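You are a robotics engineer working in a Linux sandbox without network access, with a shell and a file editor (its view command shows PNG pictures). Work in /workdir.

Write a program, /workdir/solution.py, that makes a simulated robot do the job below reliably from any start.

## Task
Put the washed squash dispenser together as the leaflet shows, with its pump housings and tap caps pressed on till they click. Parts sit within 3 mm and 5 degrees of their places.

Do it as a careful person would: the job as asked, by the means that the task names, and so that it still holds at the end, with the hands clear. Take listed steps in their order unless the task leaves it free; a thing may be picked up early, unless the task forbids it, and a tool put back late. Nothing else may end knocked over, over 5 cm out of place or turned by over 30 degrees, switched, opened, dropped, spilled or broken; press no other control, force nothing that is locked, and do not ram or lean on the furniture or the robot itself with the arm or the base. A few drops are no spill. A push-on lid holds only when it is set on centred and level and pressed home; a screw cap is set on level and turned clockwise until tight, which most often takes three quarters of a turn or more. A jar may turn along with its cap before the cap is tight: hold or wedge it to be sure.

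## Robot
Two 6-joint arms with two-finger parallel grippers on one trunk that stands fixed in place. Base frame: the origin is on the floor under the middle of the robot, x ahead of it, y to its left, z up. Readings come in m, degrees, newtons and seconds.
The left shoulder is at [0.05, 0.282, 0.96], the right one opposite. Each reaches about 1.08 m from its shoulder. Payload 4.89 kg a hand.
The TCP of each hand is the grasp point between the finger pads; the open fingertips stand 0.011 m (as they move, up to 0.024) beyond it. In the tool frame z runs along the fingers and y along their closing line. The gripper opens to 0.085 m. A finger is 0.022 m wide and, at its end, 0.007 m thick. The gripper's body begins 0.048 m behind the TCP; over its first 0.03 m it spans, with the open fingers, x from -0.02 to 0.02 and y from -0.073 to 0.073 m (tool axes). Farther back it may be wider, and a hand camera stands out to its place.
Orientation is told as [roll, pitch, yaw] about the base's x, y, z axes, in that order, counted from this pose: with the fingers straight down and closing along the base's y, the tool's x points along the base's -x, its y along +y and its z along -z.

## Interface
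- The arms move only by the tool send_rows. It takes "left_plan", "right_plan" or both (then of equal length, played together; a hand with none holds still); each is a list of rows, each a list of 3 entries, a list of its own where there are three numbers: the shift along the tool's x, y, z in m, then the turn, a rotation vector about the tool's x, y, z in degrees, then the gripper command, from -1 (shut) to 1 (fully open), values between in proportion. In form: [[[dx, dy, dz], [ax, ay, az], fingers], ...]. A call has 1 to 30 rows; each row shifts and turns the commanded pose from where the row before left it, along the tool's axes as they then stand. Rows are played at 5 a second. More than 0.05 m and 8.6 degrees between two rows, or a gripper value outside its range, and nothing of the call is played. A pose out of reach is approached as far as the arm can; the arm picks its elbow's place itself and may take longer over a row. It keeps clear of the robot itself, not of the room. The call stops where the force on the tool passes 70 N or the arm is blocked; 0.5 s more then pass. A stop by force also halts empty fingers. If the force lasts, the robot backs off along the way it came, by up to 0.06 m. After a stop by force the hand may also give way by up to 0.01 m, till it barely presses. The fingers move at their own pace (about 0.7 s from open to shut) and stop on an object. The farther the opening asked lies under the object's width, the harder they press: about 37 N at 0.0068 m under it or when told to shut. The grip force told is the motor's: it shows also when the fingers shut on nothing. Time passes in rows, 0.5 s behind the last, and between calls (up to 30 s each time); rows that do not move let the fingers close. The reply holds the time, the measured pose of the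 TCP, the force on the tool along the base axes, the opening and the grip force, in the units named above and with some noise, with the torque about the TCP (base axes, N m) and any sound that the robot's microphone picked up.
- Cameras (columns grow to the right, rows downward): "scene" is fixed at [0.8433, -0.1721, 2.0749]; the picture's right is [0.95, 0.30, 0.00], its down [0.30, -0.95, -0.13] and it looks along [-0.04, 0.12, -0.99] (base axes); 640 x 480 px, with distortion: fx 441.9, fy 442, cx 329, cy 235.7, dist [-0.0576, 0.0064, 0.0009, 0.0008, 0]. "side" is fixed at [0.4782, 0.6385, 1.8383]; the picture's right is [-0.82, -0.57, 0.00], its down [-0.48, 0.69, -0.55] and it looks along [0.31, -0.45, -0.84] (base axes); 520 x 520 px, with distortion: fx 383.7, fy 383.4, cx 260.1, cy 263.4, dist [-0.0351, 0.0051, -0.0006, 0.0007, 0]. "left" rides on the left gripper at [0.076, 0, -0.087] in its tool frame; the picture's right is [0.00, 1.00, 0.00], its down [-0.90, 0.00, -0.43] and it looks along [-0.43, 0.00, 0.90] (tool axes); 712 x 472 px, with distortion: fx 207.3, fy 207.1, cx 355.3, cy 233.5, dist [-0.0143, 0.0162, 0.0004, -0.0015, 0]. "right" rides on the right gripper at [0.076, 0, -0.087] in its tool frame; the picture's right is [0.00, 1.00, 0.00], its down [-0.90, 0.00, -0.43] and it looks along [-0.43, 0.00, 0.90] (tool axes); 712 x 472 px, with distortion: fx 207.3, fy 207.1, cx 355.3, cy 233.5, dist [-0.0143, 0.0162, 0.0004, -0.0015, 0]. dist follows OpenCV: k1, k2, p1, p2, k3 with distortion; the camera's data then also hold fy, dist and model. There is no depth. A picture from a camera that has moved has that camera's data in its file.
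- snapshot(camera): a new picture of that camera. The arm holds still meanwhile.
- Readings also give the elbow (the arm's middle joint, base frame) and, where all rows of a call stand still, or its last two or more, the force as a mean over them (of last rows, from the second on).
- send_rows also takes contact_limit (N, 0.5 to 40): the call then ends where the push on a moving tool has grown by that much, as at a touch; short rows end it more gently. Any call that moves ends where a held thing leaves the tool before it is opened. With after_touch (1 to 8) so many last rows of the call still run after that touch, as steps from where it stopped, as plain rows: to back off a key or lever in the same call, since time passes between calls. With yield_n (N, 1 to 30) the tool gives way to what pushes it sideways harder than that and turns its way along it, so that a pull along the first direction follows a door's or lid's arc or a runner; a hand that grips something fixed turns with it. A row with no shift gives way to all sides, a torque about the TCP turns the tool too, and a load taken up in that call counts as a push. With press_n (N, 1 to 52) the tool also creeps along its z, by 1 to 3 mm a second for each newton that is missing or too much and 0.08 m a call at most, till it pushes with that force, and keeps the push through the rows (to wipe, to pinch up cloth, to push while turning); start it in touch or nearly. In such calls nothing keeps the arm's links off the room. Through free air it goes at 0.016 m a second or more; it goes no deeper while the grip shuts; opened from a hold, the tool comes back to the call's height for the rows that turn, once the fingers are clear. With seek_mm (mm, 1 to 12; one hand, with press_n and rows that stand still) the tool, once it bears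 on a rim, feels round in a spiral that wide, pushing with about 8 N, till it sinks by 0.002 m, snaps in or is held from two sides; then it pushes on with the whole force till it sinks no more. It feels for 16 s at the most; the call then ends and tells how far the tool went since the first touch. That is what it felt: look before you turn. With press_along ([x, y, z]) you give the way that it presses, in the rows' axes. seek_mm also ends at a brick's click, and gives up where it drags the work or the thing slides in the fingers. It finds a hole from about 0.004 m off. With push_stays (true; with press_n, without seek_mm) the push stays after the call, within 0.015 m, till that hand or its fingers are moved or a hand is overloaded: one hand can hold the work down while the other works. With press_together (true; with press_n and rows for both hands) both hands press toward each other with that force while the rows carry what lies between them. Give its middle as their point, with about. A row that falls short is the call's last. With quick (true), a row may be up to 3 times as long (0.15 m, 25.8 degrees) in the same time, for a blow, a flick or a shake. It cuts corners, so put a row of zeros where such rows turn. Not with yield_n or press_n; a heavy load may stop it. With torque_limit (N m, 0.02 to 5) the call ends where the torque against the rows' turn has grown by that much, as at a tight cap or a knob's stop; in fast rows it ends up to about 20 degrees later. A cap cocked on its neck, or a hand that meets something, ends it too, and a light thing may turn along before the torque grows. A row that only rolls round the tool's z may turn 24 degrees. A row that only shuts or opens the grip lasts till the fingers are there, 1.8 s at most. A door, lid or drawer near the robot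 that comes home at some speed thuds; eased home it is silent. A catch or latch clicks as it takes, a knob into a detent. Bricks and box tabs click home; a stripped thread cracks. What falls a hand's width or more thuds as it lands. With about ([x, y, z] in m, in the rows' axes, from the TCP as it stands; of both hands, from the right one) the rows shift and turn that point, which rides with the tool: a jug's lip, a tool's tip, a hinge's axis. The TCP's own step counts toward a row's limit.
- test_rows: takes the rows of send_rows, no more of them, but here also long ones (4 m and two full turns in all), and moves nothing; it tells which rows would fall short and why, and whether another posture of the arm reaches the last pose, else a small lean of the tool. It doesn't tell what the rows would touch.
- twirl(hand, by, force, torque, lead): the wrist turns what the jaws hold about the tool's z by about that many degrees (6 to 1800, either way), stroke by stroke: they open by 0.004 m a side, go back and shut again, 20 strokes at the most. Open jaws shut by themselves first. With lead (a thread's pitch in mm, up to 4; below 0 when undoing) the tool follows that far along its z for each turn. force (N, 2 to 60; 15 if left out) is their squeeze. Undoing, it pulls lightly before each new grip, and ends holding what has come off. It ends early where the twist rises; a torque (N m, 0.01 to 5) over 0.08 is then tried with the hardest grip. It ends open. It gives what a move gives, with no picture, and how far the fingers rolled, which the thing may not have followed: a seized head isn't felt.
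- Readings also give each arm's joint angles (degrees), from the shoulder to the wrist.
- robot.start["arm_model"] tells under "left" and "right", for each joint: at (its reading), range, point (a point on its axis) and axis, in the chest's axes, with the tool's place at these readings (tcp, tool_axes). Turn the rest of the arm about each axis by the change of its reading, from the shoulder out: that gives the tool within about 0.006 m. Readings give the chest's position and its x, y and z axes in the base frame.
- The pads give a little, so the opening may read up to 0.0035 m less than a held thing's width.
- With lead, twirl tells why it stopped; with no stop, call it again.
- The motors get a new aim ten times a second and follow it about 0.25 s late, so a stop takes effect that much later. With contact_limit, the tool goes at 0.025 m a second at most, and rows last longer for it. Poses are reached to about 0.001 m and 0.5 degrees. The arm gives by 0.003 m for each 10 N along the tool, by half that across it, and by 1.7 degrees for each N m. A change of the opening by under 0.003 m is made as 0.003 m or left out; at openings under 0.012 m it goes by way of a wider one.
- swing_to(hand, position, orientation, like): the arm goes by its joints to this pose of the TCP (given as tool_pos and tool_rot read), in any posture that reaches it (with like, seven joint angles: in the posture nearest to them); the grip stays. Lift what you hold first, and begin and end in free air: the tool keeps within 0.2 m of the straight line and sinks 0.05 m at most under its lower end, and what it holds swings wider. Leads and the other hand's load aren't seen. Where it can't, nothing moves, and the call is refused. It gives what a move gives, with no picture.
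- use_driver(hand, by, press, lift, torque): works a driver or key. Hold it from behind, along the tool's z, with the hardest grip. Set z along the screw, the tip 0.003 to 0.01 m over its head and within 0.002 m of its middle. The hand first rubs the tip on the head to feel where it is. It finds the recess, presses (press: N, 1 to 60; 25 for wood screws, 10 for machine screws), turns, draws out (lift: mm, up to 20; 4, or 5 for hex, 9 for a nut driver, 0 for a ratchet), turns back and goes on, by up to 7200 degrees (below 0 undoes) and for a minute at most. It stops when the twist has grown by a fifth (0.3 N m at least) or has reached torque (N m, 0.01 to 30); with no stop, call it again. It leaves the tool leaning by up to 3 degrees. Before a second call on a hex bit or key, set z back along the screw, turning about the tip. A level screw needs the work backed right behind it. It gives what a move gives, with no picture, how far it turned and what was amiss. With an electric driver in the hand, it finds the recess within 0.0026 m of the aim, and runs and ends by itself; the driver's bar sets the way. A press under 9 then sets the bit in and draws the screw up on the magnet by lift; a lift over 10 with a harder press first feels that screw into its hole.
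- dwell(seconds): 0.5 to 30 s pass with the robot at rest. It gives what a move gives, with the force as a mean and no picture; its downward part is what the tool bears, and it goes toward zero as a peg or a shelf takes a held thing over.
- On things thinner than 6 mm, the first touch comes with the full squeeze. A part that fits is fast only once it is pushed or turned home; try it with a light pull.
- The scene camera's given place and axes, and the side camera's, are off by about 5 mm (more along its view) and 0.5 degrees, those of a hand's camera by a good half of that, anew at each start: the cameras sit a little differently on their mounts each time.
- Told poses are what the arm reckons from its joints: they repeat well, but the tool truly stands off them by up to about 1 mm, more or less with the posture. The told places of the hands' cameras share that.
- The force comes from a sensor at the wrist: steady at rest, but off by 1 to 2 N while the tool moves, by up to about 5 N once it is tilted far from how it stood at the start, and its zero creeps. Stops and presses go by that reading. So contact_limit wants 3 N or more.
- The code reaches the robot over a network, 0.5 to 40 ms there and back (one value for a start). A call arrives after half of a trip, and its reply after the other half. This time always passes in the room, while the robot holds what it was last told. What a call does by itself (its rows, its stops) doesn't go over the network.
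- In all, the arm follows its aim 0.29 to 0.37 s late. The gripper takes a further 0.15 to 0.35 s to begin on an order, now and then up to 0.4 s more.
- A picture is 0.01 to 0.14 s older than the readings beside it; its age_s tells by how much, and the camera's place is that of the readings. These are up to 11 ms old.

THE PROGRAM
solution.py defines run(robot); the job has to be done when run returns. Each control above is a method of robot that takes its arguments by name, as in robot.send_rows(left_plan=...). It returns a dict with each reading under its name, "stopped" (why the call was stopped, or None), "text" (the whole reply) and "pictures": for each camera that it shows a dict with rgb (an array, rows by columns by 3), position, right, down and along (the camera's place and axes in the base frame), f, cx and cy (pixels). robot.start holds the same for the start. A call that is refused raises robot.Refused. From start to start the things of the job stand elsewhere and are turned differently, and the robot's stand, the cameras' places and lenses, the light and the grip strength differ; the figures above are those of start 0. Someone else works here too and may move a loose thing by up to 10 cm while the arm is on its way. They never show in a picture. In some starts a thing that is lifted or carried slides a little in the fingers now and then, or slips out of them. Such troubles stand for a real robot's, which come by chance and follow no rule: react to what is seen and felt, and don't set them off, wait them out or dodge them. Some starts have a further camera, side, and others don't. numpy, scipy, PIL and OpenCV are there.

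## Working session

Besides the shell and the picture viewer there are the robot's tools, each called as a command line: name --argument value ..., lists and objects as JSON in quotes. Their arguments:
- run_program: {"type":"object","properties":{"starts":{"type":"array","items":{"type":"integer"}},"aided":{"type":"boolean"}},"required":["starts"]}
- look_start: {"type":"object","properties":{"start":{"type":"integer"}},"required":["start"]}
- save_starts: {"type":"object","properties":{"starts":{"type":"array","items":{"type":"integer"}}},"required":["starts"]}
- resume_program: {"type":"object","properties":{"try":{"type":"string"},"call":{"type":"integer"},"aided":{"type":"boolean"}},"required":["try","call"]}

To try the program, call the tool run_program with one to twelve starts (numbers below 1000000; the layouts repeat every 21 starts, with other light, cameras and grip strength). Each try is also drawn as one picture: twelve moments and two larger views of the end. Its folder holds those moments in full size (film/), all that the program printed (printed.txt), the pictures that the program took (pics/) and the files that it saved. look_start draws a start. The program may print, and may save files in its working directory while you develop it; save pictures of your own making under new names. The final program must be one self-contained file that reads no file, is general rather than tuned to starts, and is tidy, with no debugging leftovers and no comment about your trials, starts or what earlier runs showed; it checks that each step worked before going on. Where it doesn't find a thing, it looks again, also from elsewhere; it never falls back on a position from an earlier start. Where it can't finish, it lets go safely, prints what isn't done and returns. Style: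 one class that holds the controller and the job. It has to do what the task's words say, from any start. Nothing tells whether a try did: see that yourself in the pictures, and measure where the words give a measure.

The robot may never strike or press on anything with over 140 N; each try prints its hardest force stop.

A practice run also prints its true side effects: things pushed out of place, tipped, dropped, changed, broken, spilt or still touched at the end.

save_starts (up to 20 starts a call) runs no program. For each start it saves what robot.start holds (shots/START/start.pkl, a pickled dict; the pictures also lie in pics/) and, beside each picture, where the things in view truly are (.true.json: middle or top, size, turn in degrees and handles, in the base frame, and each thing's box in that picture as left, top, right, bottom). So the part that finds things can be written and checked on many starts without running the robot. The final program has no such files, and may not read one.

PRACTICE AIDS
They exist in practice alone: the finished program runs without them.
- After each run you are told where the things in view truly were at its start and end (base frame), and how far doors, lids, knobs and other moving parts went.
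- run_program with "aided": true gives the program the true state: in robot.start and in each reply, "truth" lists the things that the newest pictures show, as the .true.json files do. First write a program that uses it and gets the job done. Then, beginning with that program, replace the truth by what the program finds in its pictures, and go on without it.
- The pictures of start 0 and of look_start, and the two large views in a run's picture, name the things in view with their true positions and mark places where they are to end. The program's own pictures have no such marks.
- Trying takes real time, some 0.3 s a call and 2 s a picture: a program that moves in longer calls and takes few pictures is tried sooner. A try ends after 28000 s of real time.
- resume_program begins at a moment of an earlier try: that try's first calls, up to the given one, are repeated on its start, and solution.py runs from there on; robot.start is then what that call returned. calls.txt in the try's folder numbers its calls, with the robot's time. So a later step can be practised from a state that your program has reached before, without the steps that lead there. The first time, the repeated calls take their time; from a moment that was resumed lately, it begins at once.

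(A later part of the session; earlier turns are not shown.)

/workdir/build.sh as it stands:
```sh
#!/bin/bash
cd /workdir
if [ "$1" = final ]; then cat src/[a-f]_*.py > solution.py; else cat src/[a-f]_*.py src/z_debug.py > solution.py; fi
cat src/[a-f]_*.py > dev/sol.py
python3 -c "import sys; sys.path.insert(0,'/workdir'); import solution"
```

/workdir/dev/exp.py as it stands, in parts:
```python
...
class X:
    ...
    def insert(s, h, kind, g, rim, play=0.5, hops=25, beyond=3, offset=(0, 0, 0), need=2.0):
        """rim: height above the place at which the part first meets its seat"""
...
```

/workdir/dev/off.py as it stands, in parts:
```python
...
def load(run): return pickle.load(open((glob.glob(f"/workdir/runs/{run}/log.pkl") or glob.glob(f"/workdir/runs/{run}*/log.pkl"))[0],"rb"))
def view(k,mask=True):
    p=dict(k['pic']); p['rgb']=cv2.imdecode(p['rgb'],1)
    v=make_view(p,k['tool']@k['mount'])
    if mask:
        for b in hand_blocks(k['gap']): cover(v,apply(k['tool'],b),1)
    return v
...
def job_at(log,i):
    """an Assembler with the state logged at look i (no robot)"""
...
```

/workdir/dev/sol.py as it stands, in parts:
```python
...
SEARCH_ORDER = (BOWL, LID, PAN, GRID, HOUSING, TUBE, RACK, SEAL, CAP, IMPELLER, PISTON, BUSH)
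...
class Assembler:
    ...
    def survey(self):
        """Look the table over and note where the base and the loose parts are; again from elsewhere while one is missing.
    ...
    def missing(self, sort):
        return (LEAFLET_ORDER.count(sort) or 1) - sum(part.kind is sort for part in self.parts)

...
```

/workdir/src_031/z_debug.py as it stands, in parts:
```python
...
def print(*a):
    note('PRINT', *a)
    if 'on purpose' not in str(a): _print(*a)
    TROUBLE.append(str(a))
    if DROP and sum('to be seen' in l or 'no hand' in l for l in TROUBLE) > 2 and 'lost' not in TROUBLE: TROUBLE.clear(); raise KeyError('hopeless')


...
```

```bash
cd /workdir; sed -n 431,860p src/f_job.py
```

```text
        try:
            yield
        finally:
            self.parts = everything

    def free_seats(self, sort):
        parents = [part for part in [self.base, *self.parts] if part.kind.name == sort.parent and (part is self.base or part.seat)]
        taken = [part.seat for part in self.parts if part.kind is sort and part.seat]
        return [Record(parent=parent, place=place) for parent, place in product(parents, sort.seats)
                if not any(seat.parent is parent and seat.place is place for seat in taken)]

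    def free_spots(self, part, rest=frame()):
        """Poses on the table for setting a part down meanwhile, and whether there is room at each."""
        spots = np.array(SPARE_PLACES + self.vacated)[:, None] @ SPARE_TURNS @ rest
        points = apply(spots, part.kind.skin)
        room = (points[..., 0] > TABLE_FRONT + 0.025) & (np.abs(points[..., 1]) < 0.65)
        for other in [self.base, *self.parts]:
            local = apply(inverse(other.pose) @ self.table(), points)
            for solid in other.kind.solids if other is not part else ():
                room &= distance(solid, local) > 0.02
        return self.table() @ spots, room.all(-1)

    def grasp_costs(self, grasps, poses, height=0.06, target=None, lift=0.0):
        """Costs and wrist rolls by hand, grasp and pose of the part. lift: how far over the poses it may be let go."""
        tools = shifted(poses, lift * UP) @ np.array([grasp.tool for grasp in grasps])[:, None]
        openings = np.array([grasp.opening for grasp in grasps])
        costs = np.zeros((2, *tools.shape[:2]))
        for (index, hand), opening in product(enumerate(SIDE), set(openings)):
            costs[index, openings == opening] = self.costs(hand, tools[openings == opening], opening, height, target)
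        costs += np.array([grasp.cost for grasp in grasps])[:, None]
        rolls = np.array([posture_for(hand, tools)[..., 5] for hand in SIDE])
        return Record(grasps=grasps, poses=poses, tools=tools, costs=costs, rolls=rolls)

    def ways_to_take(self, part):
        shape, pose = stance_at(part.kind, part.pose)
        starts = self.grasp_costs(shape.grasps, pose @ shape.turns, 0.05, part)
        starts.costs += [self.effort(hand, starts.tools) + shape.turn_costs for hand in SIDE]
        for failed in self.grasps_failed:
            starts.costs += (apart(starts.tools, failed) < 0.02) & (angle_between(starts.tools, failed) < 15)
        return starts

    @staticmethod
    def cheapest(part, starts, ends, extra, seat=None):
        """The cheapest way to take a part from one of its starting poses to one of the ends."""
        roll = np.abs(starts.rolls[..., None] - ends.rolls[:, :, None])
        total = starts.costs[..., None] + (ends.costs + extra)[:, :, None] + 0.003 * roll
        total[roll > (190 if part.kind.heavy else 360)] = np.inf
        if np.isinf(total.min(initial=np.inf)):
            return Record(cost=np.inf)
        hand, grasp, start, end = np.unravel_index(total.argmin(), total.shape)
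        return Record(cost=total.min(), part=part, hand=list(SIDE)[hand], grasp=starts.grasps[grasp],
                      start=starts.poses[start], end=ends.poses[end], seat=seat)

    def by_way_of_the_table(self, part, starts, seats):
        """The first leg for a part that has to be stood on the table and gripped anew to get to a seat."""
        spots, free = self.free_spots(part)
        ends = self.grasp_costs(part.kind.grasps, spots[free])
        alike = min(len(part.kind.turns), spots.shape[1])
        last_leg = np.min([seat.costs.min(-1, keepdims=True) for seat in seats], 0)
        for _ in range(2):
            onward = np.full(free.shape, np.inf)
            onward[free] = (ends.costs + last_leg).min((0, 1)) + DETOUR
            onward = np.tile(onward.reshape(len(spots), alike, -1).min(1), alike)[free]
            last_leg = np.minimum(last_leg, (ends.costs + onward).min(-1, keepdims=True, initial=np.inf))
        onward += 4 * apart(spots[free], part.pose) ** 2
        return self.cheapest(part, starts, ends, onward) if stands(part) else self.stand_up(part, starts, spots[free], onward)

    def stand_up(self, part, starts, spots, onward):
        """The first leg for a stray part: to stand it on one of the spots, or else to take it halfway there."""
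        way = self.cheapest(part, starts, self.grasp_costs(starts.grasps, spots, lift=0.0035), onward)
        if way.cost > 4 * DETOUR and part.kind.holds:
            tilt, height = part.kind.halfway
            halfway = tipped(part.kind, tilt)
            laid, free = self.free_spots(part, shifted(halfway.rest, height * MM * UP))
            last_leg = (self.grasp_costs(halfway.grasps, spots, lift=0.0035).costs + onward).min(-1, keepdims=True, initial=np.inf)
            onward = (self.grasp_costs(halfway.grasps, laid[free]).costs + last_leg).min((0, 1)) + 2 * DETOUR
            ways = [way, self.cheapest(part, starts, self.grasp_costs(starts.grasps, laid[free]), onward)]
            way = min(ways, key=lambda way: way.cost)
        return way

    def make_room(self, part):
        """The plan for taking away the loose neighbour that stands most in the way to a part."""
        def grasps_without(*others):
            with self.leaving_out(*others):
                return np.isfinite(self.ways_to_take(part).costs).sum()

        near = [other for other in self.parts if other is not part and other.kind.grasps and stands(other) and apart(other.pose, part.pose) < 0.25]
        near.sort(key=lambda other: apart(other.pose, part.pose) - grasps_without(other))
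        for other in near if grasps_without(*near) > grasps_without() else ():
            spots, free = self.free_spots(other)
            ends = self.grasp_costs(other.kind.grasps, spots[free], 0.06, other)
            way = self.cheapest(other, self.ways_to_take(other), ends, 200 * np.clip(0.35 - apart(ends.poses, part.pose), 0, 1))
            if np.isfinite(way.cost):
                return way
        return Record(cost=np.inf)

    def plan(self, sort):
        """Which part to take next, with which hand and grasp, and where to. One that has fallen comes first."""
        if self.missing(sort):
            raise RuntimeError(f"the {sort.name} is not to be seen")
        seats, loose = self.free_seats(sort), [part for part in self.parts if part.kind is sort and not part.seat]
        fallen = [part for part in loose if not stands(part)]
        loose = [(part, self.ways_to_take(part)) for part in fallen or loose]
        with self.leaving_out(*fallen):
            ends = [self.grasp_costs(sort.grasps, seat.parent.pose @ seat.place @ sort.turns, sort.above, lift=0.004) for seat in seats]
        ways = [self.cheapest(part, start, end, 4 * apart(part.pose, end.poses[0]) ** 2, seat)
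                for part, start in loose if stands(part) for seat, end in zip(seats, ends)]
        for part, start in loose if all(way.cost > 3 * DETOUR for way in ways) else ():
            with self.leaving_out(part):
                ways.append(self.by_way_of_the_table(part, start, ends))
        if all(np.isinf(way.cost) for way in ways):
            ways += [self.make_room(part) for part, _ in loose]
        best = min(ways, key=lambda way: way.cost)
        if np.isinf(best.cost):
            self.handled = loose[0][0]
            raise RuntimeError(f"no hand gets the {sort.name} to its place")
        return best

    # ------------------------------------------------------------ taking a part

    def approach(self, sort):
        """Go over the next part and see that it is where it was. Gives the plan for it."""
        seen = None
        for looks_left in range(4, -1, -1):
            way = self.plan(sort)
            self.handled, self.grasp_tried = way.part, way.start @ way.grasp.tool
            if not looks_left or way.part is seen and (way.hand == self.hand or not stands(seen)):
                return way
            seen = way.part
            if not (self.look_before(way) if stands(seen) else self.examine(seen)):
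                raise RuntimeError(f"the {seen.kind.name} isn't where it was")

    def look_before(self, way):
        """Measure a standing part from over the place where it is to be gripped. False where it isn't there."""
        part = way.part
        self.use(way.hand)
        self.fingers = way.grasp.opening
        self.swing(self.vantage(shifted(self.grasp_tried, 0.055 * UP), back=0.035))
        found = fit_resting(part.kind, [self.look()], part.pose, 3, reaches=(8, 5, 3, 2, 1.5))
        there = found.score >= 0.55 and apart(found.pose, part.pose) <= 0.01
        part.pose = found.pose if there else part.pose
        return there

    def take(self, way):
        """Grip the part and carry it to over where it is to go."""
        tool, sort, standing = way.start @ way.grasp.tool, way.part.kind, stands(way.part)
        self.use(way.hand)
        if self.fingers != way.grasp.opening:
            self.grip(way.grasp.opening)
        self.swing(shifted(tool, 0.04 * UP))
        self.aim = self.tool()
        if not self.move(tool, 0.005, contact_limit=TOUCH + 1) and apart(self.tool(), tool) > 0.003:
            raise RuntimeError(f"something is in the way to the {sort.name}")
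        held = inverse(self.tool()) @ way.start
        held[1, 3] -= (held @ way.grasp.pivot)[1, 3]
        self.load = Record(part=way.part, grasp=way.grasp, held=held, origin=way.start)
        route = self.low_route(shifted(self.tool(), 0.05 * UP), self.tool_for(shifted(way.end, sort.above * UP)))
        self.grip(0)
        if abs(self.gap() - way.grasp.width) > (0.0025 if standing else 0.004):
            self.load = None
            raise RuntimeError(f"the fingers missed the {sort.name}")
        if standing:
            self.vacated.append(inverse(self.table()) @ upright([*way.start[:2, 3], TABLE], yaw_of(way.start)))
        self.rise(0.05)
        self.measure_load(self.look())
        self.play(route)

    def measure_load(self, view):
        """Note how the part sits between the fingers. Where it doesn't show there, see whether it has slid and tipped."""
        def fitted(slide=0, tip=0):
            guess = shifted(self.load_pose(), -slide * MM * UP) @ pivot @ frame(rotation=turn("y", tip)) @ inverse(pivot)
            return fit(sort.held_edges, [view], guess, spread, pivot=pivot)

        sort, pivot = self.load.part.kind, self.load.grasp.pivot
        spread = [2, 2 if sort is SEAL else 0.15, 0.5, 0.5, 1, 1 if sort.period else 0.01]
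        found = fitted()
        if found.score < 0.7 and sort.plain:
            slid = max((fitted(*change) for change in product((2, 4, 6, 8, 10), (0, -5, 5))), key=lambda found: found.score)
            found = slid if slid.score > found.score + 0.25 else found
        if found.score > 0.7:
            self.load.held = inverse(self.tool()) @ found.pose

    def let_go(self):
        """Ease off, open the fingers a little and draw the hand up."""
        grasp, self.load = self.load.grasp, None
        self.ease_off()
        self.grip(grasp.width + 0.009)
        self.rise(0.055)

    def set_down(self, pose):
        part = self.load.part
        self.swing(self.tool_for(shifted(pose, 0.03 * UP)))
        self.aim = self.tool()
        self.lower(0.04 if tilt_of(pose) < 1 else 0.03, step=0.003)
        if self.height_over(pose) > 0.009:
            raise RuntimeError(f"the {part.kind.name} can't be set down there")
        part.pose = pose
        self.let_go()

    def put_aside(self):
        """Set the load down where there is room, or else where it came from."""
        spots, free = self.free_spots(self.load.part)
        poses = np.concatenate([[self.load.origin], spots[free]])
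        tools = self.tool_for(shifted(poses, 0.004 * UP))
        costs = self.costs(self.hand, tools, self.load.grasp.opening, 0.05) + self.effort(self.hand, tools)
        costs[0] = 3 * DETOUR
        self.play(self.low_route(self.tool(), shifted(tools[costs.argmin()], 0.04 * UP)))
        self.set_down(poses[costs.argmin()])

    # ------------------------------------------------------------ fitting a part

    def guide(self, sort):
        """The edges that show where a part of this sort belongs."""
        housings = [round(part.seat.place[1, 3] / MM) for part in self.parts if part.kind is HOUSING and part.seat]
        return sort.guide or (lambda eye: base_edges(eye, housings))

    def line_up(self, seat, place):
        """Carry the part over its seat and measure both there. Gives the part's pose when it is seated."""
        sort, views = self.load.part.kind, []
        for aside in (sort.aside, -sort.aside):
            self.swing(self.vantage(self.tool_for(shifted(seat.parent.pose @ place, sort.above * UP)), 0.045, aside))
            views.append(self.look())
            self.measure_load(views[-1])
            if sort is not BOWL:
                hide([Record(kind=sort, pose=self.load_pose())], views[-1:])
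        turn_spread = 1 if sort.guide in (None, rim_edges) else 0.01
        found = fit(self.guide(sort), views, seat.parent.pose, [2, 2, 0.7, 0.01, 0.01, turn_spread], (6, 4, 2.5, 1.5))
        if found.score > 0.3:
            seat.parent.pose = found.pose
        self.swing(self.tool_for(shifted(seat.parent.pose @ place, sort.above * UP)))
        return seat.parent.pose @ place

    def feel_in(self, goal, hops=12):
        """Lower the part; where it lands on the rim, lift it and try where the opening is likeliest.
        Gives the force on the free hand once the part has gone in, else None."""
        def goes_in(shifts):
            return np.exp(-0.5 * (np.linalg.norm(shifts[..., None, :] - errors, axis=-1) / sort.play) ** 4)

        sort = self.load.part.kind
        errors = LIKELY_ERRORS * [1, 1, sort.period == 180]
        belief, shift, height = np.ones(len(errors)), np.zeros(3), sort.rim + 0.009
        self.aim = self.tool()
        if not self.move(self.tool_for(shifted(goal, (height + 0.005) * UP)), 0.005, contact_limit=TOUCH):
            return None
        for hop in range(hops):
            self.hover(self.tool_for(goal @ upright([*shift[:2], height], np.degrees(shift[2] / sort.size))), 2 if hop else 4)
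            free = self.force()
            self.lower(height + 0.003)
            if self.press(free, sort.probe, lambda: self.clicked or self.height_over(goal) < max(sort.rim / 2, sort.rim - 0.0027)):
                return free
            landed = inverse(goal) @ self.load_pose()
            if landed[2, 3] > sort.rim + 0.002:
                self.load.held = inverse(self.tool()) @ shifted(self.load_pose(), (sort.rim - landed[2, 3]) * UP)
            belief *= (1 - 0.7 * goes_in(shift)) * (1 - 0.7 * goes_in(np.r_[landed[:2, 3], shift[2]]))
            shift, height = errors[(goes_in(errors[:500]) @ belief).argmax()], sort.rim + 0.003
            self.ease_off(0.004)
        return None

    def press_home(self, goal, free):
        """Push the held part down till it is there or has clicked. True where it is home."""
        sort, back = self.load.part.kind, self.base.pose[:3, 0]
        depth = -4.5 * MM if sort.clicks else 1.2 * MM
        self.press(free, sort.force, lambda: self.height_over(goal) < depth or sort.clicks and self.clicked, sort.slant * back - UP)
        return self.clicked if sort.clicks else self.height_over(goal) < (6.5 if sort.rim > 0.012 else 2.5) * MM

    @staticmethod
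    def assign(way, goal):
        """From now on the way's part counts as being on its seat, though not as home."""
        part = way.part
        part.pose, part.seat = shifted(goal, -part.kind.sink * UP), way.seat
        part.seen_from, part.felt_home, part.tight = shifted(goal, 0.055 * UP) @ way.grasp.tool, False, False

    def fit_in(self, way):
        """Put the load on its seat. From when it hangs over the seat, that is where it is looked for if it slips."""
        part, seat, sort = way.part, way.seat, way.part.kind
        place = upright(seat.place[:3, 3], yaw_of(inverse(seat.parent.pose) @ way.end))
        self.clicked = False
        for _ in range(2):
            goal = self.line_up(seat, place)
            self.assign(way, goal)
            free = self.feel_in(goal)
            if free is not None:
                part.felt_home = self.press_home(goal, free) and not sort.sink
                if part.felt_home or sort.shoulders:
                    part.tight = not part.felt_home or not sort.clicks and (self.force() - free)[2] > 8
                    return self.let_go()
            self.ease_off()
            self.rise(sort.above - self.height_over(goal))
            part.seat = None
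        raise RuntimeError(f"the {sort.name} doesn't go in")

    def push_down(self, part):
        """With a fingertip on either side of its middle, push a part that fits tightly down to its seat."""
        sort = part.kind
        gap, top = np.array(sort.shoulders) * MM
        choices = list(product(range(0, 360, 10), LEANS))
        poses = np.array([pinch(apply(part.pose, top * UP), heading, lean, gap) for heading, lean in choices])
        costs = self.costs(self.hand, poses, gap + 0.009, 0.05, part) + self.effort(self.hand, poses)
        if np.isinf(costs.min()):
            raise RuntimeError(f"the fingers don't get to the {sort.name}")
        goal = poses[(costs + [LEANS[lean] for _, lean in choices]).argmin()]
        ahead = goal[:3, 2] * [1, 1, 0] / np.hypot(*goal[:2, 2])
        self.fingers = gap
        self.swing(shifted(goal, 0.045 * UP))
        for shift in (0.004, 0.009, -0.003):
            self.fingers = gap
            self.hover(shifted(goal, 0.031 * UP + shift * ahead), 2)
            free = self.force()
            self.lower(0.036, 6)
            self.press(free, 46, lambda: self.clicked if sort.clicks else
                       self.height_over(goal) < 0.5 * MM and (self.force() - free)[2] > 28)
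            part.felt_home = self.clicked if sort.clicks else self.height_over(goal) < 1.5 * MM
            self.ease_off()
            self.grip(gap + 0.004)
            self.rise(0.034 - self.height_over(goal))
            if part.felt_home:
                break

    def sits(self, part):
        """Look from two sides whether the part is on its seat and no higher."""
        def high(found):
            return (found.pose - part.pose)[2, 3] > 0.0045

        sort, views = part.kind, []
        for aside in (0.035, -0.035):
            self.swing(self.vantage(part.seen_from, 0.035, aside))
            views.append(self.look())
        spread = [2, 2, 3, 1.5, 1.5, 1 if sort.period else 0.01]
        best = max((fit(sort.seated_edges, views, shifted(part.pose, height * UP), spread) for height in (0, 0.007, 0.014)),
                   key=lambda found: found.score - 0.12 * high(found))
        return best.score > 0.3 and not high(best)

    def settle(self, part):
        """See that a part on its seat is home, and push it there where it isn't. False where it has come off."""
        for push in (part.tight, True):
            if push and part.kind.shoulders:
                self.push_down(part)
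            if self.sits(part) and (part.felt_home or not part.kind.clicks):
                return True
        seat, part.seat = part.seat, None
        self.survey()
        rest = [other for other in self.parts if other.kind is not part.kind or np.linalg.norm(middle_of(other) - middle_of(part)) > 0.004]
        if part.felt_home and (self.missing(part.kind) or len(rest) < len(self.parts)):
            print(f"the {part.kind.name} was felt to go home and lies nowhere else")
            part.seat, self.parts = seat, [*rest, part]
        return part.seat is not None

    # ------------------------------------------------------------ the whole job

    def recover(self):
        """After a mishap: get the hand empty and clear."""
        self.ease_off()
        if self.load:
            self.load.part.seat = None
            self.rise(0.03)
            self.put_aside()
        else:
            self.grip(max(self.fingers, self.gap() + 0.01))
            self.rise(0.08)

    def catch(self, way):
        """Where a part that can be pushed down has fallen on to the seat that it was going to, leave it there."""
        for part in self.parts if way.seat and way.part.kind.shoulders else ():
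            centred = np.hypot(*(middle_of(part) - way.end[:3, 3])[:2]) < 0.005
            if part.kind is way.part.kind and not part.seat and centred and tilt_of(stance_at(part.kind, part.pose)[1]) < 25:
                way.part, self.clicked = part, False
                self.assign(way, way.end)
                part.tight = True

    def install(self, sort):
        """Bring one part of this sort to its seat, over again after each mishap."""
        in_order, way = not self.missing(sort), None
        for _ in range(TRIES):
            try:
                if not in_order:
                    self.recover()
                    self.survey()
                    in_order = True
                    if way:
                        self.catch(way)
                if not (way and way.part.seat):
                    way = self.approach(sort)
                    self.take(way)
                    if not way.seat:
                        self.set_down(way.end)
                        in_order = self.examine(way.part)
                        continue
                    self.fit_in(way)
                self.use(way.hand)
                if self.settle(way.part):
                    return
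            except RuntimeError as mishap:
                print(f"trying again: {mishap}")
                self.grasps_failed.append(self.grasp_tried)
                if self.handled and not self.load and not stands(self.handled):
                    self.doubted.append(middle_of(self.handled))
                in_order = False
        raise RuntimeError(f"the {sort.name} couldn't be fitted")

    def left_to_do(self):
        return LEAFLET_ORDER[sum(part.seat is not None for part in self.parts):]

    def assemble(self):
        for sort in self.left_to_do():
            self.install(sort)

    def run(self):
        try:
            self.use("right")
            self.park()
            self.find_base()
            self.survey()
            self.assemble()
        except (RuntimeError, self.robot.Refused) as trouble:
            print(f"stopped: {trouble}; not done: {', '.join(sort.name for sort in self.left_to_do())}")
            with suppress(RuntimeError, self.robot.Refused):
                self.recover()
        with suppress(RuntimeError, self.robot.Refused):
            if self.load:
                self.lower(0.3, step=0.005)
                self.let_go()
            self.park()


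def run(robot):
    Assembler(robot).run()
```

```bash
cd /workdir; cat > /tmp/t1.py <<'E'
import sys; sys.path.insert(0,'/workdir/dev')
from off import *
log=load('030_start53'); print([k['tag'] for k in log[:17]])
j=job_at(log,0); j.parts=[]; j.handled=None; ks=log[:8]
j.views_over=lambda *a:[view(k) for k in ks]
j.survey()
print([s.name for s in SEARCH_ORDER if j.missing(s)])
T={ (t['name'],tuple(np.round(t['centre'],2))) for k in log[:16] for t in k['truth'] if t['name'] in('spray tube','tap piston')}
print(T)
E
OMP_NUM_THREADS=1 python3 /tmp/t1.py 2>&1 | tail -30; cat src/z_debug.py | sed -n 1,250p | head -120
```

```text
['run/run/survey/views_over/view_over', 'run/run/survey/views_over/view_over', 'run/run/survey/views_over/view_over', 'run/run/survey/views_over/view_over', 'run/run/survey/views_over/view_over', 'run/run/survey/views_over/view_over', 'run/run/survey/views_over/view_over', 'run/run/survey/views_over/view_over', 'run/run/survey/views_over/view_over', 'run/run/survey/views_over/view_over', 'run/run/survey/views_over/view_over', 'run/run/survey/views_over/view_over', 'run/run/survey/views_over/view_over', 'run/run/survey/views_over/view_over', 'run/run/survey/views_over/view_over', 'run/run/survey/views_over/view_over', 'install/install/approach/approach/look_before']
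['spray tube']
{('tap piston', (np.float64(0.74), np.float64(-0.46), np.float64(0.76))), ('spray tube', (np.float64(0.64), np.float64(-0.36), np.float64(0.78))), ('spray tube', (np.float64(0.64), np.float64(-0.31), np.float64(0.78))), ('tap piston', (np.float64(0.77), np.float64(-0.34), np.float64(0.76)))}


# ================================================================ development only
import pickle, time, traceback
np.set_printoptions(precision=1, suppress=True, linewidth=200)
LOG, LINES, BRIEF, DROP, TROUBLE, FROM = [], [], [], {}, [], 0.5
_find, _fit, _print = find, fit, print


def note(*a):
    LINES.append(' '.join(str(x) for x in a))


def print(*a):
    note('PRINT', *a)
    if 'on purpose' not in str(a): _print(*a)
    TROUBLE.append(str(a))
    if DROP and sum('to be seen' in l or 'no hand' in l for l in TROUBLE) > 2 and 'lost' not in TROUBLE: TROUBLE.clear(); raise KeyError('hopeless')


def show(pose):
    return f"{pose[:3,3]/MM} {Rotation.from_matrix(pose[:3,:3]).as_euler('xyz',degrees=True)}".replace('  ', ' ').replace('  ', ' ')


def find(sort, views, area, count=1, *a, **k):
    found = _find(sort, views, area, count, *a, **k)
    note('   find', sort.name, ' '.join(f"{f.score:.2f}@{f.pose[0,3]/MM:.0f},{f.pose[1,3]/MM:.0f},{yaw_of(f.pose):.0f}" + (f",tilt{tilt_of(f.pose):.0f}" if tilt_of(f.pose) > 5 else '') for f in found))
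    return found


def fit(edges, views, guess, *a, **k):
    found = _fit(edges, views, guess, *a, **k)
    caller = traceback.extract_stack()[-2].name
    if caller == 'fit_resting': caller = traceback.extract_stack()[-3].name
    if caller == '<genexpr>':
        caller = traceback.extract_stack()[-3].name
        if caller in ('sits', 'measure_load'): LINES[-1] += f' |{found.score:.2f}' + (' ' + show(inverse(traceback.sys._getframe(2).f_locals['part'].pose) @ found.pose) if caller == 'sits' else '')
    elif caller not in ('find', 'squared', 'fit_stray', '<listcomp>', 'take_stock', 'measure_base'):
        note(f'   fit {caller} {found.score:.2f}/{found.count} d', show(inverse(guess) @ found.pose))
    return found


class Spy:
    def __init__(self, robot):
        self.robot, self.start, self.Refused, self.calls = robot, robot.start, robot.Refused, 0

    def snapshot(self, **k):
        self.calls += 1
        self.shot = self.robot.snapshot(**k)
        return self.shot

    def send_rows(self, **k):
        self.calls += 1
        reply = self.robot.send_rows(**k)
        extra = [l for l in reply['text'].split('\n') if not l.startswith(('left_', 'right_', 'left j', 'right j', 'stops so', 'clock', 'chest', 'done'))
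                 and 'as much as was asked' not in l]
        if extra: note(f'   TEXT #{self.calls}', [e[:170] for e in extra])
        return reply


class Debug(Assembler):
    def look(self, camera=None):
        view = Assembler.look(self, camera)
        if camera: return view
        o = self.robot.shot
        self.truth = o.get('truth')
        pic = dict(o['pictures'][self.hand]); pic['rgb'] = cv2.imencode('.png', np.asarray(pic['rgb']))[1]
        tag = '/'.join(f.name for f in traceback.extract_stack()[-6:-1] if f.name != '<listcomp>')
        LOG.append(dict(tag=tag, hand=self.hand, pic=pic, tool=self.tool(), mounts=self.mounts, mount=self.mounts[self.hand], gap=self.gap(), truth=self.truth, call=self.robot.calls,
                        base=self.base and self.base.pose, clock=self.reply['clock'], parts=[(p.kind.name, p.pose, bool(p.seat)) for p in self.parts],
                        load=self.load and (self.load.part.kind.name, self.load.held)))
        if 'survey' not in tag: note(f'   look {len(LOG)-1}', self.tell(self.load.part.kind, self.tool() @ self.load.held) if self.load else '')
        odd = [f"{t['name']} {np.array(t['centre'])/MM} tilt {t['tilt']} yaw {t['yaw']}" for t in self.truth or [] if t['tilt'] > 8]
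        if odd and odd != getattr(self, 'odd', 0): note('   TILTED', len(LOG) - 1, odd)
        self.odd = odd or getattr(self, 'odd', 0)
        return view

    def tell(self, sort, pose):
        near = [t for t in self.truth or [] if t['name'] == sort.name]
        if not near: return ''
        mid = apply(pose, [-0.045 * (sort is BOWL), 0, 0])
        t = min(near, key=lambda t: np.hypot(*(t['centre'][:2] - mid[:2])))
        d = np.r_[t['centre'][:2], t['foot_top_z'][0]] - mid
        yaw = (t['yaw'] + 90 - yaw_of(pose) + 90) % 180 - 90 if sort.period else 0
        return f"truth-est {np.round(d / MM)} tilt {t['tilt']} yaw {yaw:.0f}"

    def plan(self, sort):
        t = time.time()
        way = Assembler.plan(self, sort)
        a, b = way.start @ way.grasp.tool, way.end @ way.grasp.tool
        text = (f"{sort.name} {way.hand} cost {way.cost:.1f} lean {180-tilt_of(a):.0f} w{way.grasp.width/MM:.0f} from {a[:3,3]/MM} roll {posture_for(way.hand,a)[5]:.0f} "
                f"to {b[:3,3]/MM} roll {posture_for(way.hand,b)[5]:.0f} {'' if way.seat else 'SETDOWN'} {time.time()-t:.1f}s")
        note(f"== #{self.robot.calls} t={self.reply['clock']:.0f}", text)
        return way

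    def off(self, goal):
        return '' if goal is None else ((self.load_pose() if self.load else self.tool()) - goal)[:3, 3] / MM

    def grip(self, gap):
        Assembler.grip(self, gap)
        if not gap: note(f"   grip {self.gap()/MM:.1f} {self.reply[self.hand+'_grip_force']}N")

    def lower(self, depth, *a, **k):
        f0 = self.force()
        r = Assembler.lower(self, depth, *a, **k)
        goal = traceback.sys._getframe(1).f_locals.get('goal')
        note(f'   lower #{self.robot.calls}', 'free' if r else 'touch', self.off(goal), 'F', self.force() - f0)
        return r

    def low_route(self, start, end):
        t = time.time()
        self.planned = Assembler.low_route(self, start, end)
        note(f'   route {len(self.planned)} rows {time.time()-t:.1f}s')
        return self.planned

    def play(self, poses, **options):
        if poses is getattr(self, 'planned', None) and not getattr(self, 'just', False) and RNG.random() < DROP.get(self.load.part.kind.name.split()[-1], DROP.get('all', 0)):
            n, sort, self.just = RNG.integers(int(FROM * len(poses)), len(poses) + 1), self.load.part.kind, True
            Assembler.play(self, poses[:n])
            if n == len(poses): self.swing(self.vantage(self.aim, 0.045 * RNG.random(), sort.aside * RNG.uniform(-1, 1)))
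```

```bash
cd /workdir; ./build.sh; tail -5 solution.py
```

```text
        note(traceback.format_exc()); _print(traceback.format_exc()[-300:])
    finally:
        _print(' '.join(BRIEF), f'{time.time()-t:.0f}s')
        pickle.dump(LOG, open('log.pkl', 'wb'))
        open('notes.txt', 'w').write('\n'.join(LINES) + '\n')
```

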